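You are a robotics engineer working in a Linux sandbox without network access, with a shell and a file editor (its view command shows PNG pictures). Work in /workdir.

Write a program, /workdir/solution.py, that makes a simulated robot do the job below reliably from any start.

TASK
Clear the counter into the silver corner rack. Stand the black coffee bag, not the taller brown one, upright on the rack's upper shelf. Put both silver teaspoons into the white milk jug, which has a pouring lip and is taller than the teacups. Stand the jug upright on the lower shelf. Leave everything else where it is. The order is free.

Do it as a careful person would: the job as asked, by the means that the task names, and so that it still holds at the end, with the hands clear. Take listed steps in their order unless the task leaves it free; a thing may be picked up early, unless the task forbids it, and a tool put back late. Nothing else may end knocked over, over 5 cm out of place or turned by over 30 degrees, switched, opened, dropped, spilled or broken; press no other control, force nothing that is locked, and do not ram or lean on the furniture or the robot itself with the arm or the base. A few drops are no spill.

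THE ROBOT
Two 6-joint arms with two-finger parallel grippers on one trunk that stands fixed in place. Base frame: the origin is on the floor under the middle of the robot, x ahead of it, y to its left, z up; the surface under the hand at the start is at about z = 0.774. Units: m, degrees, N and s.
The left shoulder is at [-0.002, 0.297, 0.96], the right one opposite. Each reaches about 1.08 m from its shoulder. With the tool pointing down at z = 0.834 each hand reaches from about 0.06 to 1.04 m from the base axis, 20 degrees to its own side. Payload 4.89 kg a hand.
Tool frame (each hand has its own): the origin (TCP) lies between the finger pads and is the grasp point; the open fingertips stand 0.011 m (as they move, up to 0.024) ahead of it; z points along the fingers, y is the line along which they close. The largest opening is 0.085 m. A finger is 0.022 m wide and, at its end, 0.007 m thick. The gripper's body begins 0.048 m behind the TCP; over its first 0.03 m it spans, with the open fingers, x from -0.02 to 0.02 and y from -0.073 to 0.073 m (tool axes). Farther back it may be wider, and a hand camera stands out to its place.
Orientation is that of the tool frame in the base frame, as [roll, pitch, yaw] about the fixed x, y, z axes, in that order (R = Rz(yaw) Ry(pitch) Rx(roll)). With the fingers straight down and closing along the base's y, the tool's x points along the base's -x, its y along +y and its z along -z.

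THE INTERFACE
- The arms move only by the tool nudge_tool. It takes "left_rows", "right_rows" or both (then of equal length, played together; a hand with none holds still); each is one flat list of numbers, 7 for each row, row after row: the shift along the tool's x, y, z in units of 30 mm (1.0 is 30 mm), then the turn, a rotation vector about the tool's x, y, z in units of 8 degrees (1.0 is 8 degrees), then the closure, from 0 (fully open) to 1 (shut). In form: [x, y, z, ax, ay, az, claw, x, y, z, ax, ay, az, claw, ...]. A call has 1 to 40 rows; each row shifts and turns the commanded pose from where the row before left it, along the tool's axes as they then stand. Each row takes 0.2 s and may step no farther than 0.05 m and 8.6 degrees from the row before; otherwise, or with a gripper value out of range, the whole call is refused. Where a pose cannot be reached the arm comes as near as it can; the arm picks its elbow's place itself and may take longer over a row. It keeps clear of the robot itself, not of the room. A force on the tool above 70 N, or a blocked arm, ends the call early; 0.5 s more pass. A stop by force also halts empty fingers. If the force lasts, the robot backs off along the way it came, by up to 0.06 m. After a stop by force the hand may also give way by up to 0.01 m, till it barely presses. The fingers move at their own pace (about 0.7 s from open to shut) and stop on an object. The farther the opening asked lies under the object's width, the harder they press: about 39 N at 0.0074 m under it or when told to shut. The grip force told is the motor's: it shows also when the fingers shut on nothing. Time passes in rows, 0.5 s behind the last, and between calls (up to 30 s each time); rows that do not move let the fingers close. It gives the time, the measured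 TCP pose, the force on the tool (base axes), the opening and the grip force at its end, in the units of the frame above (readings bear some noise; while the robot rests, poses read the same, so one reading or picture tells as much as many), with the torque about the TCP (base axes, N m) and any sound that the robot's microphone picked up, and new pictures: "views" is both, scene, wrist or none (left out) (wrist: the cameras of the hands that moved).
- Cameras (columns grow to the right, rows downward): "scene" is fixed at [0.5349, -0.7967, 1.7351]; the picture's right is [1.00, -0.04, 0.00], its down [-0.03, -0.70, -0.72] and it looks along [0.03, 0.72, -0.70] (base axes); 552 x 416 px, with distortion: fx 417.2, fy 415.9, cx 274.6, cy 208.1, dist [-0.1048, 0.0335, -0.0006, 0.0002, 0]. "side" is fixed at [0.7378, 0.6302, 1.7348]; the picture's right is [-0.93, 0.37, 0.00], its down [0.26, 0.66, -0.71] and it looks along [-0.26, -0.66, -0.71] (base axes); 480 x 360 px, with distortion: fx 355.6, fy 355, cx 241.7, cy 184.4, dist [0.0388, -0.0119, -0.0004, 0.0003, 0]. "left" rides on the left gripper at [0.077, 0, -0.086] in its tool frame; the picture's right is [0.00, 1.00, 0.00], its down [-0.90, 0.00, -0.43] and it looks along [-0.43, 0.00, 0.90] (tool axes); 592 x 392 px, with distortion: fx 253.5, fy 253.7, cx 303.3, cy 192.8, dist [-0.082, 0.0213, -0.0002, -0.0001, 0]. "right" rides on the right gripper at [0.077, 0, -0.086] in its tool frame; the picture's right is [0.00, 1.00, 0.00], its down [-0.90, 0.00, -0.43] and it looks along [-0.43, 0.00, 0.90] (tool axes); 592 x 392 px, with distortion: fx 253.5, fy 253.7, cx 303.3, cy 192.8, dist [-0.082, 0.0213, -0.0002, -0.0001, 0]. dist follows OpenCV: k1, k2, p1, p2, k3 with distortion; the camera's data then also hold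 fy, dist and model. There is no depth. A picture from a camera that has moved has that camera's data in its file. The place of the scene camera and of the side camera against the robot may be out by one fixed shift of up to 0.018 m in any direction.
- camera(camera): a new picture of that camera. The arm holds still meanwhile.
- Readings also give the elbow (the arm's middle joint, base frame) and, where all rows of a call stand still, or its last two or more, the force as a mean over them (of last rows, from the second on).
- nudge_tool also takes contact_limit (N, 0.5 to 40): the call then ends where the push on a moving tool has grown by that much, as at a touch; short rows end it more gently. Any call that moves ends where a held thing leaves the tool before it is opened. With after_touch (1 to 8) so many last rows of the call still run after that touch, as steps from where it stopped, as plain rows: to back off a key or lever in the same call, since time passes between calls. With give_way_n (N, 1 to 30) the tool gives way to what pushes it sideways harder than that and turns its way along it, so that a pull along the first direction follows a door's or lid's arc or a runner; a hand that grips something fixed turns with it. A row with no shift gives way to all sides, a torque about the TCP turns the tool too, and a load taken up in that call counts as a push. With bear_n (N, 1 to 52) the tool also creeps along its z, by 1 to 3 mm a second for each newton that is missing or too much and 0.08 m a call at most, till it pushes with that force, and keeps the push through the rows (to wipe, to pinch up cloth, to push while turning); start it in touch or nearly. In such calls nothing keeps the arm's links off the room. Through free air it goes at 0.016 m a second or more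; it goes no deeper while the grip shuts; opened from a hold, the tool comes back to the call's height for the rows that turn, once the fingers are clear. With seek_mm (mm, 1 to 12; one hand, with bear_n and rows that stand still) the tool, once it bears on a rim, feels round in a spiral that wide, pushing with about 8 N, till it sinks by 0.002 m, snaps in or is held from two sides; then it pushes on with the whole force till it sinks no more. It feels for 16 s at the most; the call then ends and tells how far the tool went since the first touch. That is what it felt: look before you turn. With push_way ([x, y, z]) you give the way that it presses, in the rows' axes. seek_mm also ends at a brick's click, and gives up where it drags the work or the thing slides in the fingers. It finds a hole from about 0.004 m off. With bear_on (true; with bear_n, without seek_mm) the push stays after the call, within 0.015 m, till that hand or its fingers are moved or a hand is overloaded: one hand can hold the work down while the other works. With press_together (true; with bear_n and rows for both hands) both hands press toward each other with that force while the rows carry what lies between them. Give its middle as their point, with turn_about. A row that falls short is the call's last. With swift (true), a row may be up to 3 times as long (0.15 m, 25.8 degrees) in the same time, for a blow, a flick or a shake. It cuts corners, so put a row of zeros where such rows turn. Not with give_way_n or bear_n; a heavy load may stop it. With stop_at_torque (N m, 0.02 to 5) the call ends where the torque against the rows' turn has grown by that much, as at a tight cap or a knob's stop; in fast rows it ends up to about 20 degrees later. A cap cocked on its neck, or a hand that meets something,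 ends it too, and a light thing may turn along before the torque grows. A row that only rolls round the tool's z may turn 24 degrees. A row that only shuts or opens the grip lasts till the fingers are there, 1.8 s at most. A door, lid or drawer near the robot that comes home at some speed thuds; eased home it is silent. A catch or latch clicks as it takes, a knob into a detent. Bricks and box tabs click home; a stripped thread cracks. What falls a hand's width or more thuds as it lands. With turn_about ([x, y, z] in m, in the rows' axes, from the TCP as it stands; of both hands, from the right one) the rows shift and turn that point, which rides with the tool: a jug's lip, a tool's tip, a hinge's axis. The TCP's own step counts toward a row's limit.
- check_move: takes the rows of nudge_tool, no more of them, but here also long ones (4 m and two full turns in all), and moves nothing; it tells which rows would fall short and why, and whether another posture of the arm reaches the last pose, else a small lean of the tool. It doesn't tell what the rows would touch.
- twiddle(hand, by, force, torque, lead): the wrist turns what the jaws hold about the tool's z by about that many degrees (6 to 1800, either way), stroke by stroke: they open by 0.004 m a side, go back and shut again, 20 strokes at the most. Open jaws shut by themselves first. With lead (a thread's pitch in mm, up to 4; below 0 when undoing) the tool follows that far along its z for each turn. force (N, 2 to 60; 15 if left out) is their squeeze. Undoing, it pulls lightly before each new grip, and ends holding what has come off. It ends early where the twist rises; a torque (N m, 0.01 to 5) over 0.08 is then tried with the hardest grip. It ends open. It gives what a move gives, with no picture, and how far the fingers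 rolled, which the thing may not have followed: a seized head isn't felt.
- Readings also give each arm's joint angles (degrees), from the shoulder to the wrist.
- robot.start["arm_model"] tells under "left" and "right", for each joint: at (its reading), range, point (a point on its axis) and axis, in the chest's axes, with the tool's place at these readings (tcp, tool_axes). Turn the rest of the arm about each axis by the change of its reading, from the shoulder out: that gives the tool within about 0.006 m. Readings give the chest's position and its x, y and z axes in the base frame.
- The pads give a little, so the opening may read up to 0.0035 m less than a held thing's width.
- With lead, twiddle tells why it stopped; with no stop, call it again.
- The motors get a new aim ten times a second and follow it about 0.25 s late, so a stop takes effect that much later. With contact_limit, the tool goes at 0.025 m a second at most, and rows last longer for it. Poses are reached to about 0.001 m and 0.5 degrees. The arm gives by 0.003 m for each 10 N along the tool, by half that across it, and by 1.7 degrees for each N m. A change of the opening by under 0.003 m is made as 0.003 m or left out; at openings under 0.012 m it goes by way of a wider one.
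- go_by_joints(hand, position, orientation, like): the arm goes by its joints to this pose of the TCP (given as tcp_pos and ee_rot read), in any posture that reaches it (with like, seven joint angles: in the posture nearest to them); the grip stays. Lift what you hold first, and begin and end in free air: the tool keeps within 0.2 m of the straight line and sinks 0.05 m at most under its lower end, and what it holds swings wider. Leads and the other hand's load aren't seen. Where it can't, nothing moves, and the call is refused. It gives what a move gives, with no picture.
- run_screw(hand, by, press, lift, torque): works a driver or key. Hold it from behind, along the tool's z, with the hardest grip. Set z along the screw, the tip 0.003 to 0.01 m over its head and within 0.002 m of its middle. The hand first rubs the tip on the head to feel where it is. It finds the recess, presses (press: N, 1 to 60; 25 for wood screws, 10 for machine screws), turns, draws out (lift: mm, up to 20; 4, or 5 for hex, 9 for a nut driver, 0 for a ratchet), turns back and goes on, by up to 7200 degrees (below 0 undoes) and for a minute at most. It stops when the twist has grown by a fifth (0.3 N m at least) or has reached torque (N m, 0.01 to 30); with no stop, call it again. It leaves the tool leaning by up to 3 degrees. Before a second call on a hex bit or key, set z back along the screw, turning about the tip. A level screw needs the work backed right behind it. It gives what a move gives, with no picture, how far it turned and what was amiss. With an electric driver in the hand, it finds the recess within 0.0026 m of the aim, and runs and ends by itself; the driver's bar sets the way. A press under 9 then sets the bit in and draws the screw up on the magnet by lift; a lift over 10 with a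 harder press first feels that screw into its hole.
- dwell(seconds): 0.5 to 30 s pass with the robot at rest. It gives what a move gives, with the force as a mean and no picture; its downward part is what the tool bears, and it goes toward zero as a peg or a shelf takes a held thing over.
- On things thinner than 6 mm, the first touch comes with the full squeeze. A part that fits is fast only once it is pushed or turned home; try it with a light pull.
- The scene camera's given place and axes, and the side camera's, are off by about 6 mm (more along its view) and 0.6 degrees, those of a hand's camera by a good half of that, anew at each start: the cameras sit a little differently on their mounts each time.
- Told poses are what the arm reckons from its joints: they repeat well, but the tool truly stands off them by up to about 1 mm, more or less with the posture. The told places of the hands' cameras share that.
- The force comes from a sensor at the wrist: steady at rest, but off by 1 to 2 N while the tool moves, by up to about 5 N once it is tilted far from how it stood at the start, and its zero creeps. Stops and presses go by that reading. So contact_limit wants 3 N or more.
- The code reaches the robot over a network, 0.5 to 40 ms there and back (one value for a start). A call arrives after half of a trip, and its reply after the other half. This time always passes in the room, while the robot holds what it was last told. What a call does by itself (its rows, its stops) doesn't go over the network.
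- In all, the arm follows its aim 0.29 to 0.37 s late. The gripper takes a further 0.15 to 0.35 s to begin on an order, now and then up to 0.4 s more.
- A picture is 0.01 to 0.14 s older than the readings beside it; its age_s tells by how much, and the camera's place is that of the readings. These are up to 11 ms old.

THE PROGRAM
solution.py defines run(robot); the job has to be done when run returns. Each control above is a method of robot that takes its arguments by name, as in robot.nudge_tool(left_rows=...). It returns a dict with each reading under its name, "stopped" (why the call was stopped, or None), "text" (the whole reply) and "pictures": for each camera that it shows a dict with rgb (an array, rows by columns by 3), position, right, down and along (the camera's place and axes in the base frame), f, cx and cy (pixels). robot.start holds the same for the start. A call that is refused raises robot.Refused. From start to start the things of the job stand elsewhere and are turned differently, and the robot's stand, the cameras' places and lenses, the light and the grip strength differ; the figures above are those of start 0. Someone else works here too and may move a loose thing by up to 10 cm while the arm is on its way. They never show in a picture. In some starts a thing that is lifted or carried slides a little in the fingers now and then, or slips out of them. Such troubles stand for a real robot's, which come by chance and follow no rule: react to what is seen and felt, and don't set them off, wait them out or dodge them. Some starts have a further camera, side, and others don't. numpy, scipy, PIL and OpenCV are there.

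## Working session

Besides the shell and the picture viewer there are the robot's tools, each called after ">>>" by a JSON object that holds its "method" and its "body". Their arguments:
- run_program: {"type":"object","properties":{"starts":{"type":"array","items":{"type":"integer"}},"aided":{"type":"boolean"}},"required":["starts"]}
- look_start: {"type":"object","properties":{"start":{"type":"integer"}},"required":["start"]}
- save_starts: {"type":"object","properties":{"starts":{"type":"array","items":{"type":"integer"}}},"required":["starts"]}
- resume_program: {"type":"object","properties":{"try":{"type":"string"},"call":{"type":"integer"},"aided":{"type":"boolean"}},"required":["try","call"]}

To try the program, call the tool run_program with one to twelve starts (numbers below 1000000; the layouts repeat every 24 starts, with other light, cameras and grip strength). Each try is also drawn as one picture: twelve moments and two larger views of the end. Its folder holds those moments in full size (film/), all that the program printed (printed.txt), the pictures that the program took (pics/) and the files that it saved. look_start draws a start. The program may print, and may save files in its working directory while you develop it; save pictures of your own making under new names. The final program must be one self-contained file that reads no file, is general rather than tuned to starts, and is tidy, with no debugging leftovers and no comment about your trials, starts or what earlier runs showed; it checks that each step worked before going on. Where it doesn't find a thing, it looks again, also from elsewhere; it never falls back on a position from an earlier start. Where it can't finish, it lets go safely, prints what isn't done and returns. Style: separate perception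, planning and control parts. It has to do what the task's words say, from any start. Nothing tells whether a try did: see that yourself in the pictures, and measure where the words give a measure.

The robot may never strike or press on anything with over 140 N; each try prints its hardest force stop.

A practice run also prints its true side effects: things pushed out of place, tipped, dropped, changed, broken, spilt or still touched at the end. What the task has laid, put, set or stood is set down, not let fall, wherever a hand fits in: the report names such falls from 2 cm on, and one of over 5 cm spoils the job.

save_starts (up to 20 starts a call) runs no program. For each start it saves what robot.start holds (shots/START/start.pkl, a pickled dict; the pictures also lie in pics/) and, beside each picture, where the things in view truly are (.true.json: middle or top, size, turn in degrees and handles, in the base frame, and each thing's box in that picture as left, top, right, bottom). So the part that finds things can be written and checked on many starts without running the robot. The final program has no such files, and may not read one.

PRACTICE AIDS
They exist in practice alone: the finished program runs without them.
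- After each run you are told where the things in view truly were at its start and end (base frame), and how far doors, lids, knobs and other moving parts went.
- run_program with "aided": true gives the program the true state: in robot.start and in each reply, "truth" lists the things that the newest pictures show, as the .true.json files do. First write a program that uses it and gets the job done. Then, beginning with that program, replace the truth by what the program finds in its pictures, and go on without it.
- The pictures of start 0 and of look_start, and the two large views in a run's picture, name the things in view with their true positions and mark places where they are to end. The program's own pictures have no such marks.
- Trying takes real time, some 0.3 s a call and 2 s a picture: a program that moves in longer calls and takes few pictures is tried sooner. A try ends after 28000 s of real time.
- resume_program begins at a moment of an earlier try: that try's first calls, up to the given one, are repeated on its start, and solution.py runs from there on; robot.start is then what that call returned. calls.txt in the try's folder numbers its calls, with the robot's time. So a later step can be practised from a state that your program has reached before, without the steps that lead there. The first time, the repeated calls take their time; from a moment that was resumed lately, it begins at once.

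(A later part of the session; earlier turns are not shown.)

```bash
cd /workdir && cat dev/parts/10_geometry.py dev/parts/25_robot.py dev/parts/30_pictures.py; cat dev/dv.py dev/common.py dev/build.sh
```

```text
"""Clear the counter into the corner rack.

The black coffee bag is stood on the upper shelf, both teaspoons go into the
milk jug, and the jug is stood on the lower shelf.

Parts: geometry, shapes, perception, planning, control, and the job itself.
Lengths are in metres and angles in degrees; a pose is a 4 x 4 matrix.
"""
import contextlib
import copy
import itertools
import math
from dataclasses import dataclass, field, replace
from functools import cached_property

import cv2
import numpy as np
from scipy import ndimage
from scipy.optimize import least_squares
from scipy.spatial import ConvexHull
from scipy.spatial.transform import Rotation

# =============================================================================
# Geometry
# =============================================================================

HANDS = ("left", "right")
UP = np.array([0.0, 0.0, 1.0])
inv = np.linalg.inv
norm = np.linalg.norm


def make_pose(axes, position):
    pose = np.eye(4)
    pose[:3, :3], pose[:3, 3] = axes, position
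    return pose


def shift(x=0.0, y=0.0, z=0.0):
    return make_pose(np.eye(3), (x, y, z))


def turn(axis, degrees):
    """The turn about "x", "y" or "z" as a pose; an array of angles gives an array of poses."""
    angle = np.radians(degrees)
    i, j = {"x": (1, 2), "y": (2, 0), "z": (0, 1)}[axis]
    pose = np.zeros(np.shape(angle) + (4, 4)) + np.eye(4)
    pose[..., i, i] = pose[..., j, j] = np.cos(angle)
    pose[..., j, i] = np.sin(angle)
    pose[..., i, j] = -np.sin(angle)
    return pose


def twist(vector):
    """The pose given by a shift and a rotation vector."""
    return make_pose(cv2.Rodrigues(np.radians(vector[3:]))[0], vector[:3])


def untwist(pose):
    return np.r_[pose[:3, 3], Rotation.from_matrix(pose[:3, :3]).as_rotvec(degrees=True)]


def apply(pose, points):
    """Points of a pose's frame in the outer frame; an array of poses gives an array of point sets."""
    offset = pose[:3, 3] if pose.ndim == 2 else pose[..., None, :3, 3]
    return np.asarray(points) @ np.swapaxes(pose[..., :3, :3], -1, -2) + offset


def unit(vectors):
    return vectors / np.maximum(norm(vectors, axis=-1, keepdims=True), 1e-12)


def wrap(degrees):
    return (degrees + 180.0) % 360.0 - 180.0


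def bearing(vector):
    return math.degrees(math.atan2(vector[1], vector[0]))


def tilt(pose):
    """The angle between a pose's z axis and the vertical."""
    return math.degrees(math.acos(np.clip(pose[2, 2], -1.0, 1.0)))


def gap(a, b):
    """The distance and the angle between two poses."""
    step = untwist(inv(a) @ b)
    return norm(step[:3]), norm(step[3:])


def glide(a, b, step=0.01, angle=3.0):
    """Poses along the straight way from a to b, both included."""
    way = untwist(inv(a) @ b)
    count = max(1, math.ceil(max(norm(way[:3]) / step, norm(way[3:]) / angle)))
    return np.array([a @ twist(way * part) for part in np.linspace(0.0, 1.0, count + 1)])


def glide_through(poses, step=0.01, angle=3.0):
    legs = [glide(a, b, step, angle)[1:] for a, b in zip(poses, poses[1:])]
    return np.concatenate([[poses[0]], *legs])


def lattice(*axes):
    """All combinations of the values on the axes, as an array of points."""
    return np.stack(np.meshgrid(*axes, indexing="ij"), axis=-1)


def span(reach, step):
    """Values from -reach to reach, with zero among them."""
    count = round(reach / step)
    return np.arange(-count, count + 1) * step


class DistanceField:
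    """The distance to the filled cells of a grid."""

    def __init__(self, filled, origin, step):
        self.origin, self.step = np.asarray(origin), step
        self.last = np.array(filled.shape) - 1
        cells = ndimage.distance_transform_edt(~filled) - ndimage.distance_transform_cdt(filled) + filled
        self.values = (cells * step).astype(np.float32)

    def __call__(self, points):
        cell = (points - self.origin) / self.step
        inside = np.clip(cell, 0, self.last)
        beyond = cell - inside
        index = (inside + 0.5).astype(np.intp)
        return (self.values[index[..., 0], index[..., 1], index[..., 2]]
                + 0.7 * self.step * np.sqrt(np.einsum("...i,...i", beyond, beyond)))


# =============================================================================
# The robot's geometry
# =============================================================================

MAX_OPENING = 0.085
FINGER_HALF_WIDTH = 0.011
TOOL_DOWN = turn("y", 180.0)
HAND_CAMERA = shift(0.077, 0.0, -0.086) @ turn("y", -25.5) @ turn("z", 90.0)


def fingertip(opening):
    """How far the fingertips stand ahead of the TCP."""
    return math.sqrt(0.0571 ** 2 - (opening / 2 - 0.0055) ** 2) - 0.0328


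def linkage(opening):
    """The (y, z) places of one finger's pivots: at the palm, at the pad, at the outer knuckle and at the crank."""
    half, tip = opening / 2, fingertip(opening)
    crank = math.radians(33.5) - math.asin((half - 0.0055) / 0.0571)
    return np.array([(0.0132, -0.0775), (half + 0.008, tip - 0.044), (half + 0.026, tip - 0.050),
                     (0.0306 + 0.0317 * math.cos(crank), -0.0835 + 0.0317 * math.sin(crank))])


def hand_parts(opening):
    """The front of the gripper as convex parts in the tool frame."""
    half, tip = opening / 2, fingertip(opening)
    finger = [box((-0.011, 0.011), (half, half + 0.007), (tip - 0.038, tip)),
              box((-0.008, 0.008), (half, half + 0.014), (tip - 0.045, tip - 0.008)),
              np.vstack([box((-0.018, 0.018), (y - 0.005, y + 0.005), (z - 0.005, z + 0.005)) for y, z in linkage(opening)])]
    palm = np.vstack([box((-0.012, 0.012), (-0.02, 0.02), [-0.048]), box((-0.02, 0.02), (-0.04, 0.04), [-0.075])])
    return finger + [part * (1, -1, 1) for part in finger] + [palm]


def hand_balls(opening):
    """The gripper and its camera as balls (x, y, z, radius) in the tool frame; the pads' come first."""
    half, tip = opening / 2, fingertip(opening)
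    palm, pad, knuckle, crank = linkage(opening)
    finger = [(x, half + 0.0035, tip - back, 0.004) for x in (-0.0075, 0.0075) for back in (0.0035, 0.013, 0.026)]
    finger += [(0.0, half + 0.0075, tip - 0.019, 0.007)]
    finger += [(x, y, z, 0.009) for x in (-0.01, 0.01) for y, z in (pad, (palm + pad) / 2, knuckle, (knuckle + crank) / 2, crank)]
    finger += [(0.0, 0.008, -0.068, 0.02), (0.0, 0.025, -0.088, 0.022), (-0.047, 0.012, -0.089, 0.013), (-0.047, 0.012, -0.109, 0.013)]
    balls = [(x, side * y, z, radius) for x, y, z, radius in finger for side in (1, -1)]
    balls += [(*point, 0.012) for point in ring(0.029, -0.108, 8)]
    balls += [(0.0, 0.0, z, 0.042) for z in (-0.13, -0.16, -0.19)]
    return np.array(balls + [(0.082, 0.0, -0.097, 0.02), (0.055, 0.0, -0.112, 0.01)])


# Which of an arm's balls cover what.
PADS, HAND_BODY, CAMERA, WRIST, LINKS = slice(0, 14), slice(38, 55), slice(53, 55), slice(57, 60), slice(63, None)


class Kinematics:
    """One arm's closed-form kinematics, elbow up and wrist unflipped. The left arm mirrors the right."""

    def __init__(self, hand, model, chest):
        self.mirror = np.diag([1.0, 1.0 if hand == "right" else -1.0, 1.0, 1.0])
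        base, shoulder, _, elbow, wrist1, wrist2, wrist3 = np.array(model["point"])
        across, outward = np.array(model["axis"])[[1, 5]]
        self.base = chest @ shift(*base) @ self.mirror
        self.upper = norm(np.cross(elbow - shoulder, across))
        self.fore = norm(np.cross(wrist1 - elbow, across))
        self.aside = abs((wrist2 - base) @ across)
        self.link = abs((wrist3 - wrist2) @ outward)
        self.tool = norm(np.cross(np.array(model["tcp"]) - wrist2, outward))
        self.limits = np.delete(np.array(model["range"]), 2, axis=0) + (4.0, -4.0)
        self.limits[2:4, 0] = (12.0, 25.0)
        self.limits[4] = (18.0, 143.0)

    def frames(self, joints):
        q = np.moveaxis(np.asarray(joints, float), -1, 0)
        upper = self.base @ turn("z", q[0]) @ turn("y", q[1])
        fore = upper @ shift(z=self.upper) @ turn("y", q[2])
        wrist = fore @ shift(z=self.fore) @ turn("y", -q[3])
        tool = wrist @ shift(self.link, self.aside) @ turn("x", 90 - q[4]) @ TOOL_DOWN @ turn("z", q[5])
        return upper, fore, wrist, tool @ shift(z=self.tool) @ self.mirror

    def forward(self, joints):
        return self.frames(joints)[-1]

    def inverse(self, poses):
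        """Joint angles for an array of tool poses; NaN where a pose is out of reach."""
        local = inv(self.base) @ poses @ self.mirror @ shift(z=-self.tool)
        x, y, z = np.moveaxis(local[..., :3, 3], -1, 0)
        with np.errstate(invalid="ignore"):
            radial = np.sqrt(x * x + y * y - self.aside ** 2)
            pan = np.degrees(np.arctan2(y, x) - np.arctan2(self.aside, radial))
            local = turn("z", -pan) @ local
            swing = np.degrees(np.arccos(local[..., 1, 2]))
            pitch = np.arctan2(-local[..., 0, 2], -local[..., 2, 2])
            radial, z = radial - self.link * np.cos(pitch), z + self.link * np.sin(pitch)
            bend = np.arccos((radial ** 2 + z ** 2 - self.upper ** 2 - self.fore ** 2) / (2 * self.upper * self.fore))
        lean = np.arctan2(radial, z) - np.arctan2(self.fore * np.sin(bend), self.upper + self.fore * np.cos(bend))
        lean, bend, pitch = np.degrees([lean, bend, pitch])
        rest = np.swapaxes(turn("y", pitch) @ turn("x", 90 - swing) @ TOOL_DOWN, -1, -2) @ local
        roll = np.degrees(np.arctan2(rest[..., 1, 0], rest[..., 0, 0]))
        joints = np.stack([pan, lean, bend, wrap(lean + bend - pitch - 100) + 100, swing, roll], axis=-1)
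        allowed = ((joints >= self.limits[:, 0]) & (joints <= self.limits[:, 1])).all(-1, keepdims=True)
        return np.where(allowed, joints, np.nan)

    def strain(self, joints):
        """A cost that grows as joints near their limits."""
        room = np.minimum(joints - self.limits[:, 0], self.limits[:, 1] - joints)
        return (np.clip(1 - room / 20.0, 0, 1) ** 2).sum(-1)

    def balls(self, joints, opening):
        """Centres and radii of the balls that cover the hand and, with a margin, the arm."""
        upper, fore, wrist, tool = self.frames(joints)
        links = [(tool, hand_balls(opening)),
                 (tool, [(0, 0, z - self.tool, 0.055) for z in (0.01, -0.035)]),
                 (wrist, [(0, y, 0, 0.058) for y in (-0.01, 0.04, 0.085)]),
                 (wrist, [(x, self.aside, 0, 0.055) for x in (-0.035, 0.005, 0.05)]),
                 (fore, [(0, 0.007, z, 0.06) for z in np.linspace(0.05, self.fore - 0.05, 6)]),
                 (fore, [(0, y, 0, 0.075) for y in (0.01, 0.08, 0.15)]),
                 (upper, [(0, 0.138, z, 0.07) for z in np.linspace(0.2, self.upper - 0.07, 3)])]
        centres = np.concatenate([apply(frame, np.array(balls)[:, :3]) for frame, balls in links], axis=-2)
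        return centres, np.concatenate([np.array(balls)[:, 3] for _, balls in links])


# =============================================================================
# Perception: pictures and outlines
# =============================================================================

def blur(image, sigma):
    return cv2.GaussianBlur(image, (0, 0), sigma)


def bell(x):
    return np.exp(-x * x)


def disc(radius):
    return cv2.getStructuringElement(cv2.MORPH_ELLIPSE, (2 * radius + 1, 2 * radius + 1))


def sample(image, pixels, outside=0.0):
    """The image's interpolated values at an array of (column, row) places."""
    places = np.asarray(pixels, np.float32).reshape(-1, 2)
    rows = np.resize(places, (len(places) // 1024 + 1, 1024, 2))
    values = cv2.remap(image, rows, None, cv2.INTER_LINEAR, borderValue=(outside,) * 4)
    return values.reshape((-1,) + image.shape[2:])[:len(places)].reshape(np.shape(pixels)[:-1] + image.shape[2:])


def gradient(grey, sigma):
    """The brightness gradient per pixel, relative to the brightness there."""
    level = np.log(blur(grey, sigma) + 0.5) * 1.5
    return np.dstack([cv2.Sobel(level, -1, 1, 0, scale=0.125), cv2.Sobel(level, -1, 0, 1, scale=0.125)])


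def large_patches(mask, size):
    """The mask without its connected patches under that size."""
    labels, _ = ndimage.label(mask, np.ones((3,) * mask.ndim))
    return mask * (np.bincount(labels.ravel())[labels] >= size)


def doubled(vectors):
    x, y = vectors[..., 0], vectors[..., 1]
    return np.stack([x * x - y * y, 2 * x * y], axis=-1)


@dataclass
class Lens:
    focal: np.ndarray
    centre: np.ndarray
    distortion: np.ndarray

    @classmethod
    def of(cls, picture):
        return cls(np.array([picture["f"], picture.get("fy", picture["f"])]), np.array([picture["cx"], picture["cy"]]) - 0.5,
                   np.asarray(picture.get("dist", np.zeros(5)), float))

    def project(self, points):
        """Pixels of points in the camera's frame; those beside or behind it land far outside."""
        depth = np.maximum(points[..., 2], 1e-3)
        x, y = points[..., 0] / depth, points[..., 1] / depth
        k1, k2, p1, p2, k3 = self.distortion
        r2 = np.minimum(x * x + y * y, 3.0)
        gain = 1 + r2 * (k1 + r2 * (k2 + r2 * k3)) + 2 * np.clip(p1 * y + p2 * x, -0.1, 0.1)
        return np.stack([x * gain + p2 * r2, y * gain + p1 * r2], -1).clip(-20, 20) * self.focal + self.centre


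class View:
    """A picture with its camera's pose, and these maps of it:

    clear: 1 where nothing known hides what is looked for;
    colour, grey: relative to the counter and the walls;
    slope: the brightness gradient;
    edges: its direction as a doubled angle, of length 0 where it is smooth and 1 on a clear edge;
    texture: how much lighter it is than its surroundings (-1 to 1), and how busy (0 to 1);
    plain: 1 on wide, smooth and light surfaces.
    """

    def __init__(self, rgb, lens, pose):
        self.lens, self.pose = lens, pose
        rgb = np.asarray(rgb, np.float32)
        self.clear = np.ones(rgb.shape[:2], np.float32)
        grey = rgb.mean(2)
        low, high = np.percentile(grey[::4, ::4], (50, 85))
        self.colour = rgb / np.maximum(rgb[(grey >= low) & (grey <= high)].mean(0), 1e-3)
        self.grey = self.colour.mean(2)
        self.slope = gradient(self.grey, 0.8)
        steepness = norm(self.slope, axis=2, keepdims=True)
        grain = np.median(steepness[self.grey > 0.7])
        self.edges = blur(doubled(self.slope) / (steepness ** 2 + (0.01 + 2 * grain) ** 2), 0.8)
        around = cv2.medianBlur(np.clip(self.grey * 150, 1, 255).astype(np.uint8), 61).astype(np.float32) / 150
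        self.texture = np.dstack([np.tanh((blur(self.grey, 0.6) - around) / (0.1 + 0.1 * around)), np.minimum(steepness / 0.1, 1)])
        smooth = (norm(gradient(self.grey, 1.3), axis=2) < 0.006 + 1.2 * grain) & (blur(self.grey, 1.5) > 0.55)
        self.plain = cv2.dilate(large_patches(cv2.morphologyEx(np.float32(smooth), cv2.MORPH_OPEN, disc(3)), 1200), disc(3))

    @property
    def eye(self):
        return self.pose[:3, 3]

    def project(self, points):
        return self.lens.project((points - self.eye) @ self.pose[:3, :3])

    def sees(self, points):
        return sample(self.clear, self.project(points)) > 0.99

    def cover(self, parts):
        """The mask of what convex parts, given in the base frame, cover."""
        mask = np.zeros(self.grey.shape, np.uint8)
        for part in parts:
            ahead = part[(part - self.eye) @ self.pose[:3, 2] > 0.01]
            if len(ahead) > 2:
                hull = cv2.convexHull(np.round(self.project(ahead) * 16).astype(np.int32))
                cv2.fillConvexPoly(mask, hull, 1, shift=4)
        return mask

    def behind(self, parts, margin=3):
        """This view without what the convex parts hide."""
        view = copy.copy(self)
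        view.clear = self.clear * (cv2.dilate(self.cover(parts), disc(margin)) == 0)
        return view

    def no_finer_than(self, size, target):
        """This view, shrunk until a pixel covers at least that size at the target."""
        if norm(target - self.eye) / self.lens.focal[0] >= size or len(self.grey) < 150:
            return self
        view = View(cv2.pyrDown(self.colour), Lens(self.lens.focal / 2, self.lens.centre / 2, self.lens.distortion), self.pose)
        view.clear = cv2.erode(self.clear, disc(2))[::2, ::2].copy()
        return view.no_finer_than(size, target)


def unhidden(views, things, target):
    """The views without what the things hide of a target."""
    parts = [part for thing in things for part in thing.parts]
    return [view.behind([part for part in parts if norm(part.mean(0) - view.eye) < norm(target - view.eye)]) for view in views]


@dataclass
class Outline:
    """Places where a thing shows an edge in one view."""
    points: np.ndarray    # in the thing's frame
    normals: np.ndarray   # outward, in the picture

    def __getitem__(self, keep):
        return Outline(self.points[keep], self.normals[keep])


def trace(view, pose, corners, spacing):
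    """Evenly spaced points round a convex part's silhouette, their normals, and its sides as lines."""
    pixels = view.project(apply(pose, corners))
    hull = cv2.convexHull(pixels.astype(np.float32), returnPoints=False)[:, 0]
    hull = np.r_[hull, hull[0]]
    sides = np.diff(pixels[hull], axis=0)
    normals = unit(sides)[:, ::-1] * (1, -1)
    ends = np.r_[0.0, np.cumsum(norm(sides, axis=1) + 1e-9)]
    along = np.arange(spacing / 2, ends[-1], max(spacing, ends[-1] / 400))
    side = np.searchsorted(ends, along) - 1
    share = ((along - ends[side]) / np.diff(ends)[side])[:, None]
    points = corners[hull[side]] * (1 - share) + corners[hull[side + 1]] * share
    return points, normals[side], np.c_[normals, -(normals * pixels[hull[:-1]]).sum(1)]


def outline(view, shape, pose, spacing=2.5):
    """The edges that a shape in this pose would show."""
    traces = [trace(view, pose, part, spacing) for part in shape.parts]
    points, normals = (np.vstack([t[k] for t in traces]) for k in (0, 1))
    beside = view.project(apply(pose, points)) + 0.8 * normals
    keep = np.all([(beside @ lines[:, :2].T + lines[:, 2]).max(1) > 0 for _, _, lines in traces], axis=0)
    if len(traces) > 1:
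        points, normals = points[keep], normals[keep]
    if shape.mouth is not None and unit(view.eye - apply(pose, shape.mouth.mean(0))) @ pose[:3, 2] > 0.25:
        more = trace(view, pose, shape.mouth, spacing)
        points, normals = np.vstack([points, more[0]]), np.vstack([normals, more[1]])
    return Outline(points, normals)


def nearest_edges(view, pixels, normals, polarity, reach):
    """Search along each normal for an edge: its offset in pixels and a weight from 0 to 1.

    Polarity is 1 where it is brighter outside, -1 where it is darker and 0 where either may be.
    """
    offsets = span(reach + 0.5, 0.5)
    places = pixels[:, None] + offsets[:, None] * normals[:, None]
    rise = (sample(view.slope, places) * normals[:, None]).sum(-1)
    polarity = np.reshape(polarity, (-1, 1))
    strength = np.abs(rise) * (1 - np.abs(polarity) * (rise * polarity < 0))
    before, here, after = strength[:, :-2], strength[:, 1:-1], strength[:, 2:]
    peak = (here >= before) & (here > after) & (sample(view.clear, places)[:, 1:-1] > 0.99)
    merit = peak * here ** 2 / (here ** 2 + 0.03 ** 2)
    best = (np.arange(len(pixels)), (merit * here ** 0.3 * bell(offsets[1:-1] / reach)).argmax(1))
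    bend = np.minimum(before[best] - 2 * here[best] + after[best], -1e-6)
    return offsets[best[1] + 1] + np.clip(0.25 * (before[best] - after[best]) / bend, -0.25, 0.25), merit[best]


def edge_equations(view, pose_of, values, edges, polarity, reach):
    """Normal equations that draw an outline, placed by pose_of(values), onto the picture's edges."""
    pixels = view.project(apply(pose_of(values), edges.points))
    miss, weight = nearest_edges(view, pixels, edges.normals, polarity, reach)
    moved = view.project(apply(np.array([pose_of(values + step) for step in 0.01 * np.eye(len(values))]), edges.points))
    jacobian = ((moved - pixels) * edges.normals).sum(-1) / 0.01
    weight = weight / (1 + (miss / (0.3 * reach)) ** 2)
    return (jacobian * weight) @ jacobian.T, (jacobian * weight) @ miss

from common import *
from lib import *
def true_pose(t):
    if 'top' in t: return shift(*t['top'])@shift(z=-SHELF_HEIGHTS['lower' if 'lower' in t['name'] else 'upper'])@turn('z',t['yaw']+90)
    P=shift(*t['centre'])@turn('z',t['yaw'])@shift(z=-t['size'][2]/2)
    return P@shift(-.019) if t['name']=='milk jug' else P
def draw(v,items,k=2,crop=None,pad=20):
    im=bright((v.colour*100).clip(0,255).astype(np.uint8),k); allp=[]
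    for sh,P,col in items:
        if sh is RACK:
            for part in sh.parts:
                cv2.polylines(im,[cv2.convexHull(np.round((v.project(apply(P,part))+.5)*k-.5).astype(np.int32))],True,col,1)
            allp.append(v.project(apply(P,sh.corners))); continue
        o=outline(v,sh,P,3); px=v.project(apply(P,o.points)); allp.append(px)
        for p in px: cv2.circle(im,tuple(int(a) for a in np.round((p+.5)*k-.5)),1 if k>1.5 else 0,col,-1)
    if crop:
        px=np.vstack(allp).clip(0,v.grey.shape[::-1]); c=(px.min(0)+px.max(0))/2; r=(px.max(0)-px.min(0)).max()/2+pad; s=crop/(2*r*k)
        im=cv2.warpAffine(im,np.array([[s,0,-(c[0]-r)*k*s],[0,s,-(c[1]-r)*k*s]]),(crop,crop),flags=cv2.INTER_LINEAR)
    return im
CLUT=[(-.24,-.16,.08,.021),(-.28,-.35,.08,.021),(-.27,-.57,.08,.021),(-.30,.28,.055,.03),(-.27,.42,.045,.046),(-.25,.6,.11,.025),(0,.3,.1,.062),(.03,.46,.05,.08)]
def true_scene(th,tall=None):
    rack=true_pose([t for t in th if 'lower' in t['name']][0]); z=rack[2,3]
    T={'rack':Thing(RACK,rack),'brown':Thing(BROWN_BAG,rack@shift(.088,-.435)@turn('z',-90)),'spoons':[]}
    for t in th:
        if t['name']=='coffee bag' and t['size'][2]<.25: T['bag']=Thing(BAG,true_pose(t))
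        if t['name']=='milk jug': T['jug']=Thing(FULL_JUG,true_pose(t))
        if t['name']=='teaspoon': T['spoons'].append(Thing(SPOON,true_pose(t)))
    P=lattice(np.arange(.1,1.3,.005),np.arange(-.9,.9,.005),z+np.arange(0,.2,.005)); Q=apply(inv(rack),P); f=np.zeros(P.shape[:3],bool)
    for x,y,r,h in CLUT: f|=(np.hypot(Q[...,0]-x,Q[...,1]-y)<r)&(Q[...,2]<(tall or h))
    return Scene(z,rack@shift(.143),[T[k] for k in('rack','brown','bag','jug') if k in T]+T['spoons'],DistanceField(f,P[0,0,0],.005),DistanceField((f|(Q[...,0]<-.645)|(Q[...,0]>.14)|(Q[...,1]>.76)|((Q[...,0]<-.46)&(Q[...,1]<-.44)))[:,:,:1],P[0,0,0],.005)),T
def log(run): return pickle.load(open(glob.glob(f'/workdir/runs/{run}/log.pkl')[0],'rb'))
BALL=np.vstack([ring(math.cos(a),math.sin(a),8) for a in np.radians([-65,-22,22,65])])*1.08
def mkview(e,mounts,K):
    h=e['cam']; P,q,o=e['arms'][h]; v=View(e['pic']['rgb'],Lens.of(e['pic']),P@mounts[h]); parts=[apply(P,p) for p in hand_parts(o)]
    oh='left' if h=='right' else 'right'; c,r=K[oh].balls(e['arms'][oh][1],e['arms'][oh][2])
    parts+=[a+b*BALL for a,b in zip(c,r)]
    v.clear=1-cv2.dilate(v.cover(parts),disc(4)).astype(np.float32); v.e=e; v.tag=e['tag']
    return v
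RUNS=['005_start0','005_start3','005_start4','008_start1','008_start2','008_start3','008_start5','008_start6','008_start7']
def views_of(run):
    L=log(run); st,th=load(int(run.split('start')[1])%24 if int(run.split('start')[1])>39 else int(run.split('start')[1]))
    K={h:Kinematics(h,st['arm_model'][h],shift(*st['chest position'])) for h in HANDS}
    M={h:find_mount([e['pic'] for e in L if e['cam']==h and e['tag'] in('start','survey')]) for h in HANDS}
    return [mkview(e,M,K) for e in L if e['cam'] in HANDS],th

def err(P,Q):
    d=untwist(inv(P)@Q); return f"[{d[0]*1e3:.0f} {d[1]*1e3:.0f} {d[2]*1e3:.0f} {d[5]:.0f}]"
def heightmap(cl,things,k=1.6):
    f=cl.values<=0; H=(f*np.arange(1,f.shape[2]+1)).max(2)
    im=cv2.applyColorMap((H*9).astype(np.uint8),cv2.COLORMAP_JET)[...,::-1].copy(); im[H==0]=0
    for t in things:
        for p in t.parts: cv2.polylines(im,[cv2.convexHull(((p[:,1::-1]-cl.origin[1::-1])/cl.step).round().astype(np.int32))],True,(255,255,255))
    return cv2.resize(im[::-1,::-1],None,fx=k,fy=k,interpolation=cv2.INTER_NEAREST)
def log(run):
    L=pickle.load(open(f'/workdir/runs/{run}/log.pkl','rb'))
    for e in L:
        if np.ndim(e['pic']['rgb'])<3: e['pic']['rgb']=cv2.imdecode(e['pic']['rgb'],1)
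        if e['tag'].startswith('explore'): e['tag']='survey'
    return L
import pickle, json, glob, numpy as np, cv2
def load(s):
    st=pickle.load(open(f'/workdir/shots/{s}/start.pkl','rb'))
    th={}
    for f in glob.glob(f'/workdir/shots/{s}/pics/*.true.json'):
        for t in json.load(open(f))['things']:
            th[(t['name'],tuple(t.get('centre',t.get('top'))))]=t
    return st,list(th.values())
def save(name,rgb): cv2.imwrite(f'/workdir/view/{name}.png',np.ascontiguousarray(rgb[...,::-1]) if rgb.ndim==3 else rgb)
def grid(ims,nc):
    h=max(i.shape[0] for i in ims); w=max(i.shape[1] for i in ims)
    nr=(len(ims)+nc-1)//nc
    o=np.zeros((h*nr,w*nc,3),np.uint8)
    for k,i in enumerate(ims):
        if i.ndim==2: i=np.dstack([i]*3)
        o[k//nc*h:k//nc*h+i.shape[0],k%nc*w:k%nc*w+i.shape[1]]=i
    return o
def bright(im,k=1,top=None):
    if k!=1: im=cv2.resize(im,None,fx=k,fy=k,interpolation=cv2.INTER_CUBIC if k>1 else cv2.INTER_AREA)
    top=top or np.percentile(im,99.5)
    return (255*np.clip(im/top,0,1)**0.75).astype(np.uint8)
def lab(im,t):
    im=np.ascontiguousarray(im).copy(); cv2.putText(im,t,(5,16),0,0.5,(255,255,0),1); return im
np.set_printoptions(precision=4,suppress=True,linewidth=160)
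#!/bin/bash
# build.sh [extra dev files appended]  -> /workdir/solution.py ; lib.py is always the plain build
cd /workdir/dev; cat parts/*.py > lib.py
if [ "$1" != "-" ]; then cat lib.py "$@" > ../solution.py; fi
```

>>> {"method": "run_program", "body": {"starts": [0,4], "aided": true}}

```text
start 0: the program ran to its end; ended at 382 s after 179 calls; force stops 0; side effects: none; picture: runs/009_start0/film.png
truly, at the start (base frame, m): coffee bag middle [0.8, -0.383, 0.89], turned 26.0 degrees; corner rack upper shelf top [0.852, -0.065, 1.038], turned -91.0 degrees; teaspoon middle [0.349, 0.082, 0.781], turned 30.0 degrees; milk jug middle [0.519, -0.068, 0.824], turned -165.0 degrees; teaspoon middle [0.297, 0.253, 0.781], turned -74.0 degrees; corner rack lower shelf top [0.852, -0.065, 0.788], turned -91.0 degrees
truly, at the end (base frame, m): coffee bag middle [0.804, -0.036, 1.152]; corner rack upper shelf top [0.852, -0.065, 1.038], turned -91.0 degrees; teaspoon middle [0.82, -0.081, 0.86], turned 177.0 degrees; milk jug middle [0.822, -0.093, 0.838], turned -44.0 degrees; teaspoon middle [0.823, -0.087, 0.863], turned 152.0 degrees; corner rack lower shelf top [0.852, -0.065, 0.788], turned -91.0 degrees
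truly, parts that move: kitchen scale tare button slides from 0 (shut) to 2 (open) mm: -0 at the start, -0 to -0 on the way, -0 at the end
Done: the black coffee bag on the upper shelf.
Done: the first teaspoon in the jug.
Done: the second teaspoon in the jug.
Done: the jug on the lower shelf.

start 4: the program ran to its end; ended at 523 s after 246 calls; force stops 0; side effects: none; picture: runs/009_start4/film.png
truly, at the start (base frame, m): coffee bag middle [0.856, -0.315, 0.884], turned -179.0 degrees; corner rack upper shelf top [0.861, -0.055, 1.032], turned -93.0 degrees; teaspoon middle [0.327, -0.291, 0.775], turned -127.0 degrees; milk jug middle [0.483, -0.058, 0.818], turned 88.0 degrees; teaspoon middle [0.413, 0.117, 0.775], turned -40.0 degrees; corner rack lower shelf top [0.861, -0.055, 0.782], turned -93.0 degrees
truly, at the end (base frame, m): coffee bag middle [0.879, -0.076, 1.146]; corner rack upper shelf top [0.861, -0.055, 1.032], turned -93.0 degrees; teaspoon middle [0.858, -0.097, 0.852], turned 53.0 degrees; milk jug middle [0.874, -0.069, 0.832], turned 56.0 degrees; teaspoon middle [0.848, -0.1, 0.857], turned 48.0 degrees; corner rack lower shelf top [0.861, -0.055, 0.782], turned -93.0 degrees
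truly, parts that move: kitchen scale tare button slides from 0 (shut) to 2 (open) mm: -0 at the start, -0 to -0 on the way, -0 at the end
Done: the black coffee bag on the upper shelf.
teaspoon: stopped in row 14 (left hand): the held thing left the tool; the commanded pose is now the measured one
teaspoon: stopped in row 6 (left hand): the held thing left the tool; the commanded pose is now the measured one
Done: the first teaspoon in the jug.
teaspoon: it is not where it was expected
Done: the second teaspoon in the jug.
Done: the jug on the lower shelf.
```

```bash
cd /workdir && cat runs/009_start0/trace.txt; echo; cat runs/009_start4/trace.txt
```

```text
40s/38    #11 find_bags ['0.63/6.9 [ 0.803 -0.383  0.776] 27']
40s/41    #11 find_bags ['0.66/2.7 [ 0.93  -0.501  0.776] -90']
40s/42    #11 track_bag 0.63/6.9 moved 0 true-seen [-2.  1. -2.] yaw -0 tilt 0/0
40s/48    #11 find_jugs ['0.62/8.5 [ 0.538 -0.063  0.777] -165']
40s/51    #11 find_spoons ['0.82/5.7 [0.298 0.254 0.776] -72', '0.81/7.7 [0.353 0.084 0.776] 31']
40s/51 rack [ 0.851 -0.066  0.776] -0.9 wall 0.15
40s/53 == black coffee bag
40s/53   plan right 4.8 [ 0.5    0.    -0.866]
69s/72    #12 track_bag 0.74/1.0 moved 3 true-seen [ 0.  2. -2.] yaw 1 tilt 0/0
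75s/77    #13 track_bag 0.75/1.0 moved 3 true-seen [ 1.  2. -2.] yaw 1 tilt 0/0
77s/79    #14 track_bag 0.74/0.9 moved 0 true-seen [ 1.  2. -2.] yaw 2 tilt 0/0
79s/81    #15 track_bag 0.66/0.8 moved 2 true-seen [-0.  1. -2.] yaw -0 tilt 0/0
81s/83    #16 track_bag 0.69/0.7 moved 1 true-seen [ 1.  1. -2.] yaw 1 tilt 0/0
82s/84      weigh 0.6 z 0.9715 open 0.0643
85s/91   delivery (array([ 0.815, -0.065,  1.039]), 29, 3)
101s/148    #17 held 0.25/0.9 [16. -0. 30.  1.  5. -0.] true-seen [ 3. -1. -3.] yaw -3 tilt None/5 top 0.243
102s/151      weigh 2.8 z 1.3214 open 0.0008
106s/162      weigh 3.5 z 1.2895 open 0.0016
108s/167      weigh 2.7 z 1.2869 open 0.0012
110s/172      weigh 2.1 z 1.2842 open 0.0012
112s/177      weigh 1.7 z 1.2810 open 0.0012
113s/183      weigh 1.6 z 1.2782 open 0.0012
115s/188      weigh 1.7 z 1.2751 open 0.0012
117s/193      weigh 0.8 z 1.2721 open 0.0012
120s/200    down dz -3.1 open 0.0012
126s/215    #18 track_bag 0.42/1.0 moved 14 true-seen [-8. 20. -3.] yaw 3 tilt None/0 top 0.228
126s/215 == teaspoon
126s/215   plan None inf 
126s/216   plan right 7.4 [-0.259 -0.    -0.966]
141s/227    #19 track_spoon 0.66/1.0 moved 2 true-seen [ 2. -0. -2.] yaw -1 tilt 0/0
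143s/229    #20 track_spoon 0.64/1.0 moved 1 true-seen [ 4. -0. -2.] yaw -1 tilt 0/0
145s/231    #21 track_spoon 0.58/1.0 moved 1 true-seen [ 3. -0. -2.] yaw -1 tilt 0/0
147s/233    #22 track_spoon 0.48/1.0 moved 2 true-seen [ 4. -0. -2.] yaw -1 tilt 0/0
148s/234      weigh 0.2 z 0.8083 open 0.0187
151s/235      stop stopped in row 10 (right hand): the force on the tool changed by as much as was asked; the [0.3, 0.3, 0.7] 0.0187
153s/238   delivery (array([0.41 , 0.275, 0.776]), -150, 2)
167s/256    #24 held 0.45/1.1 [ 0.  0.  1. -0.  2.  0.] true-seen [1. 0. 1.] yaw -1 tilt 1/3
175s/266      stop stopped in row 19 (right hand): the force on the tool changed by as much as was asked; the [0.3, 0.7, 0.2] 0.0072
175s/266    down dz -2.5 open 0.0072
175s/266    down dz -2.5 open 0.0072
182s/273    #26 track_spoon 0.68/2.0 moved 3 true-seen [ 3.  1. -2.] yaw -1 tilt 0/0
182s/273   plan left 5.0 [ 0.574 -0.    -0.819]
197s/287    #27 track_spoon 0.68/1.0 moved 1 true-seen [ 3. -0. -2.] yaw -1 tilt 0/0
199s/290    #28 track_spoon 0.61/1.0 moved 2 true-seen [ 2.  0. -2.] yaw -1 tilt 0/0
201s/293    #29 track_spoon 0.57/0.8 moved 2 true-seen [ 3.  1. -2.] yaw -3 tilt 0/0
203s/296    #30 track_spoon 0.55/1.0 moved 3 true-seen [ 2. -2. -2.] yaw 3 tilt 0/0
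204s/297      weigh 0.6 z 0.8078 open 0.018
207s/299      stop stopped in row 11 (left hand): the force on the tool changed by as much as was asked; the  [-0.9, 2.7, -0.4] 0.018
210s/302   delivery (array([ 0.533, -0.071,  0.852]), 55, 2)
229s/327    #31 track_jug 0.61/1.0 moved 1 true-seen [ 0. -2. -3.] yaw -3 tilt 0/0
229s/328    #33 held 0.45/1.1 [ 0. -0.  1. -0.  2.  0.] true-seen [ 1.  0. -1.] yaw -4 tilt 86/85
243s/343      stop stopped in row 18 (left hand): the force on the tool changed by as much as was asked; the  [-2.8, 2.1, 0.2] 0.0076
243s/344    #34 track_jug 0.61/0.8 moved 1 true-seen [ 1. -2. -3.] yaw -3 tilt 0/0
243s/344    down dz 0.8 open 0.0076
250s/350    #36 handle 0.53/2.0 true-seen [-2. -1.  4.] yaw -2 tilt 74/118
250s/350 == teaspoon
250s/350   plan left 5.0 [ 0.574 -0.    -0.819]
261s/359    #37 track_spoon 0.74/1.0 moved 6 true-seen [ 1.  0. -2.] yaw -1 tilt 0/0
263s/361    #38 track_spoon 0.72/1.0 moved 1 true-seen [-0.  0. -2.] yaw -1 tilt 0/0
265s/363    #39 track_spoon 0.61/1.0 moved 1 true-seen [ 0. -0. -2.] yaw -0 tilt 0/0
267s/365    #40 track_spoon 0.55/0.8 moved 3 true-seen [-1.  3. -2.] yaw -4 tilt 0/0
268s/366      weigh -1.8 z 0.8080 open 0.0184
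271s/367      stop stopped in row 11 (left hand): the force on the tool changed by as much as was asked; the  [1.2, -2.0, 2.8] 0.0184
274s/370   delivery (array([ 0.539, -0.062,  0.852]), 55, 3)
289s/390    #41 track_jug 0.60/1.0 moved 1 true-seen [ 0. -1. -3.] yaw -3 tilt 0/0
289s/392    #43 held 0.46/1.0 [-0.  0. -0. -0.  1.  0.] true-seen [ 1.  1. -0.] yaw -6 tilt 86/85
307s/410      stop stopped in row 36 (left hand): the force on the tool changed by as much as was asked; the  [-3.2, 1.9, -1.2] 0.0076
307s/411    #44 track_jug 0.58/0.9 moved 1 true-seen [ 1. -1. -2.] yaw -3 tilt 0/0
307s/411    down dz 5.8 open 0.0076
313s/418    #46 handle 0.59/2.0 true-seen [-0.  2. -3.] yaw -16 tilt 76/113
313s/418 == milk jug
313s/419   plan left 6.0 [ 0.612  0.612 -0.5  ]
322s/425    #47 track_jug 0.50/1.0 moved 6 true-seen [-3. -4. -3.] yaw 1 tilt 0/0
324s/427    #48 track_jug 0.56/1.0 moved 2 true-seen [-2. -3. -3.] yaw 1 tilt 0/0
326s/429    #49 track_jug 0.57/1.0 moved 4 true-seen [-1. -2. -3.] yaw 1 tilt 0/0
328s/431    #50 track_jug 0.53/0.6 moved 2 true-seen [-2. -3. -3.] yaw 1 tilt 0/0
329s/433      weigh -0.1 z 0.8413 open 0.085
330s/435   delivery (array([ 0.815, -0.083,  0.789]), -46, 2)
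346s/461    #52 held 0.37/1.2 [ 4. -0.  2. -1. -1.  0.] true-seen [-3. -2. -1.] yaw 3 tilt 3/2
362s/487      stop stopped in row 16 (left hand): the force on the tool changed by as much as was asked; the  [-0.1, -3.3, 1.1] 0.0668
362s/487    down dz -0.3 open 0.0668
368s/493    #54 track_jug 0.41/1.6 moved 7 true-seen [ 1. -1. -2.] yaw 2 tilt 0/0
382s/503 end

39s/39    #11 find_bags ['0.64/6.4 [ 0.86  -0.317  0.767] -180']
39s/42    #11 find_bags ['0.75/3.5 [ 0.921 -0.497  0.767] -94']
39s/42    #11 track_bag 0.67/6.1 moved 1 true-seen [ 4. -2.  1.] yaw 1 tilt 0/0
39s/48    #11 find_jugs ['0.57/8.3 [ 0.484 -0.077  0.768] 90']
39s/51    #11 find_spoons ['0.81/7.9 [0.414 0.117 0.767] -37', '0.77/5.7 [ 0.33  -0.286  0.767] -124']
39s/51 rack [ 0.862 -0.056  0.767] -3.7 wall 0.136
39s/53 == black coffee bag
39s/54   plan right 2.2 [-0.643  0.    -0.766]
68s/73    #12 track_bag 0.70/0.8 moved 0 true-seen [ 4. -1.  1.] yaw 1 tilt 0/0
74s/78    #13 track_bag 0.68/0.8 moved 1 true-seen [ 3. -1.  1.] yaw 1 tilt 0/0
76s/80    #14 track_bag 0.69/0.7 moved 0 true-seen [ 3. -1.  1.] yaw 1 tilt 0/0
78s/82    #15 track_bag 0.69/0.7 moved 1 true-seen [ 4. -1.  1.] yaw 0 tilt 0/0
80s/85    #16 track_bag 0.62/0.7 moved 3 true-seen [ 1. 17. -1.] yaw -0 tilt None/0 top 0.230
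81s/87      weigh -1.0 z 0.9683 open 0.0644
83s/94   delivery (array([ 0.862, -0.056,  1.03 ]), -154, 3)
99s/156    #17 held 0.54/0.9 [ 8. -0. 10. -0.  4.  0.] true-seen [ 4. -8.  4.] yaw 176 tilt None/4 top 0.243
100s/160      weigh 1.0 z 1.3180 open 0.0016
105s/178      weigh 0.3 z 1.2638 open 0.002
106s/185      weigh 0.7 z 1.2605 open 0.0016
108s/192      weigh 0.8 z 1.2573 open 0.0012
110s/199      weigh -0.0 z 1.2548 open 0.0012
112s/209      weigh -0.1 z 1.2518 open 0.0016
114s/218      weigh -0.5 z 1.2489 open 0.0012
116s/228    down dz -0.9 open 0.0016
123s/242    #18 track_bag 0.72/1.0 moved 9 true-seen [-2. 18. -0.] yaw -0 tilt None/0 top 0.230
123s/242 == teaspoon
123s/242   plan right 12.6 [ 0.208 -0.    -0.978]
123s/243   plan right 7.1 [ 0.087 -0.    -0.996]
137s/253    #19 track_spoon 0.71/1.0 moved 2 true-seen [ 2. -1.  1.] yaw -0 tilt 0/0
138s/255    #20 track_spoon 0.67/1.0 moved 0 true-seen [ 2. -1.  1.] yaw -0 tilt 0/0
140s/257    #21 track_spoon 0.61/1.0 moved 0 true-seen [ 2. -1.  1.] yaw -0 tilt 0/0
143s/259    #22 track_spoon 0.54/1.0 moved 0 true-seen [ 2. -1.  1.] yaw -0 tilt 0/0
144s/260      weigh -0.5 z 0.7981 open 0.018
146s/261      stop stopped in row 8 (right hand): the force on the tool changed by as much as was asked; the  [0.0, 0.1, 0.3] 0.018
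148s/263   delivery (array([0.41 , 0.185, 0.767]), -150, 1)
162s/281    #24 held 0.35/1.4 [ 0.  0.  1. -0.  2.  0.] true-seen [ 2. -0.  0.] yaw -0 tilt 0/3
170s/289      stop stopped in row 16 (right hand): the force on the tool changed by as much as was asked; the [0.4, 0.7, 0.7] 0.0076
170s/289    down dz -0.6 open 0.0076
170s/289    down dz -0.6 open 0.0076
176s/295    #26 track_spoon 0.69/2.0 moved 2 true-seen [4. 0. 1.] yaw -0 tilt 0/0
176s/296   plan left 5.0 [ 0.574 -0.    -0.819]
188s/306    #27 track_spoon 0.70/1.0 moved 2 true-seen [2. 1. 1.] yaw -0 tilt 0/0
190s/309    #28 track_spoon 0.64/1.0 moved 1 true-seen [1. 1. 1.] yaw -0 tilt 0/0
192s/311    #29 track_spoon 0.58/1.0 moved 2 true-seen [4. 0. 1.] yaw 3 tilt 0/0
194s/314    #30 track_spoon 0.54/1.0 moved 3 true-seen [ 1. -1.  1.] yaw 3 tilt 0/0
195s/315      weigh -0.5 z 0.7992 open 0.018
198s/316      stop stopped in row 8 (left hand): the force on the tool changed by as much as was asked; the c [-0.1, 2.7, 2.0] 0.018
200s/319   delivery (array([ 0.484, -0.086,  0.843]), 90, 2)
211s/332      stop stopped in row 14 (left hand): the held thing left the tool; the commanded pose is now the [0.5, 2.5, 0.4] 0.0
211s/332   TROUBLE stopped in row 14 (left hand): the held thing left the tool; the commanded pose is now the measured  in 
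230s/351    #33 find_spoons ['0.70/3.0 [0.444 0.207 0.767] -150']
230s/352   plan left 5.0 [ 0.574 -0.    -0.819]
243s/363    #34 track_spoon 0.73/1.0 moved 3 true-seen [-0.  1.  2.] yaw 2 tilt 18/0
245s/365    #35 track_spoon 0.70/1.0 moved 0 true-seen [0. 1. 2.] yaw 1 tilt 18/0
247s/368    #36 track_spoon 0.66/1.0 moved 1 true-seen [0. 1. 2.] yaw -0 tilt 18/0
249s/370    #37 track_spoon 0.55/1.0 moved 1 true-seen [0. 2. 2.] yaw 0 tilt 18/0
250s/371      weigh -0.9 z 0.7987 open 0.0184
252s/373      stop stopped in row 7 (left hand): the force on the tool changed by as much as was asked; the c [0.7, 3.1, 1.5] 0.0184
255s/376   delivery (array([ 0.484, -0.086,  0.843]), 90, 2)
261s/384      stop stopped in row 6 (left hand): the held thing left the tool; the commanded pose is now the  [0.2, 2.5, 0.6] 0.0
261s/384   TROUBLE stopped in row 6 (left hand): the held thing left the tool; the commanded pose is now the measured o in 
280s/403    #40 find_spoons ['0.73/3.0 [0.446 0.206 0.767] -149']
280s/403   plan left 5.0 [ 0.574 -0.    -0.819]
293s/415    #41 track_spoon 0.74/1.0 moved 3 true-seen [0. 2. 2.] yaw 2 tilt 18/0
295s/418    #42 track_spoon 0.70/1.0 moved 0 true-seen [0. 2. 2.] yaw 2 tilt 18/0
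297s/420    #43 track_spoon 0.67/1.0 moved 0 true-seen [0. 2. 2.] yaw 1 tilt 18/0
299s/423    #44 track_spoon 0.56/0.9 moved 1 true-seen [0. 2. 2.] yaw 0 tilt 18/0
300s/423      weigh -1.0 z 0.7989 open 0.0184
302s/425      stop stopped in row 8 (left hand): the force on the tool changed by as much as was asked; the c [0.8, 3.1, 1.6] 0.0184
305s/428   delivery (array([ 0.484, -0.086,  0.843]), 90, 2)
322s/446    #45 track_jug 0.57/0.9 moved 1 true-seen [-1.  2.  0.] yaw 0 tilt 0/0
322s/447    #47 held 0.33/1.0 [-2.  0. -1.  0.  5. -1.] true-seen [ 1.  1. -2.] yaw 30 tilt 87/82
336s/461    #48 track_jug 0.63/0.7 moved 1 true-seen [0. 0. 0.] yaw -3 tilt 0/0
336s/461    down dz 3.2 open 0.0076
343s/468    #50 handle 0.34/1.9 true-seen [-11.  -0.  14.] yaw 25 tilt 77/118
343s/468 == teaspoon
343s/469   plan right 5.6 [ 0.574 -0.    -0.819]
355s/477    #51 track_spoon 0.65/1.0 moved 5 true-seen [ 1. -0.  1.] yaw -1 tilt 0/0
357s/479    #52 track_spoon 0.60/1.0 moved 1 true-seen [2. 0. 1.] yaw -2 tilt 0/0
359s/482    #53 track_spoon -0.01/1.0 moved 14 true-seen [46. 40.  1.] yaw 7 tilt 3/0
359s/482   TROUBLE it is not where it was expected in take
376s/498    #56 find_spoons ['0.80/3.0 [ 0.323 -0.357  0.767] -122']
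376s/498   plan left 5.6 [ 0.574 -0.    -0.819]
390s/510    #57 track_spoon 0.70/1.0 moved 1 true-seen [3. 0. 1.] yaw -0 tilt 3/0
392s/513    #58 track_spoon 0.66/1.0 moved 1 true-seen [4. 1. 1.] yaw -0 tilt 3/0
394s/515    #59 track_spoon 0.60/1.0 moved 2 true-seen [5. 1. 1.] yaw -1 tilt 3/0
396s/517    #60 track_spoon 0.51/0.9 moved 2 true-seen [4. 2. 1.] yaw -3 tilt 3/0
397s/518      weigh -1.0 z 0.7983 open 0.018
399s/520      stop stopped in row 9 (left hand): the force on the tool changed by as much as was asked; the c [0.0, 2.2, 2.7] 0.018
402s/523   delivery (array([ 0.488, -0.078,  0.842]), 90, 2)
420s/544    #61 track_jug 0.55/1.0 moved 2 true-seen [ 0. -0.  0.] yaw 0 tilt 0/0
420s/545    #63 held 0.48/1.1 [-2. -0. -2. -0. -0. -0.] true-seen [ 1. -0. -1.] yaw -0 tilt 81/80
438s/562      stop stopped in row 37 (left hand): the force on the tool changed by as much as was asked; the  [0.2, 2.4, 1.4] 0.0072
438s/563    #64 track_jug 0.52/0.7 moved 2 true-seen [ 1. -1.  1.] yaw 1 tilt 2/0
438s/563    down dz 1.0 open 0.0072
445s/570    #66 handle 0.38/2.0 true-seen [0. 1. 1.] yaw -3 tilt 66/118
445s/570 == milk jug
445s/572   plan right 8.6 [ 0.866  0.    -0.5  ]
462s/583    #67 track_jug 0.38/1.0 moved 7 true-seen [ 7. -1.  0.] yaw -1 tilt 0/0
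463s/585    #68 track_jug 0.42/1.0 moved 2 true-seen [6. 2. 0.] yaw 0 tilt 0/0
465s/586    #69 track_jug 0.51/1.0 moved 3 true-seen [ 4. -1.  0.] yaw -3 tilt 0/0
467s/588    #70 track_jug 0.59/0.6 moved 9 true-seen [-2.  0.  0.] yaw -1 tilt 0/0
468s/589      weigh -1.8 z 0.8171 open 0.085
471s/592   delivery (array([ 0.86 , -0.092,  0.78 ]), 56, 2)
488s/616    #72 held 0.18/1.1 [-3. -0. -1. -0.  1.  0.] true-seen [ 7.  1. -2.] yaw -0 tilt 0/1
504s/641      stop stopped in row 15 (right hand): the force on the tool changed by as much as was asked; the [2.4, -1.0, 0.6] 0.0748
504s/641    down dz 1.3 open 0.0748
510s/647    #74 track_jug 0.24/1.6 moved 9 true-seen [-1.  1.  2.] yaw -0 tilt 0/0
523s/655 end
```

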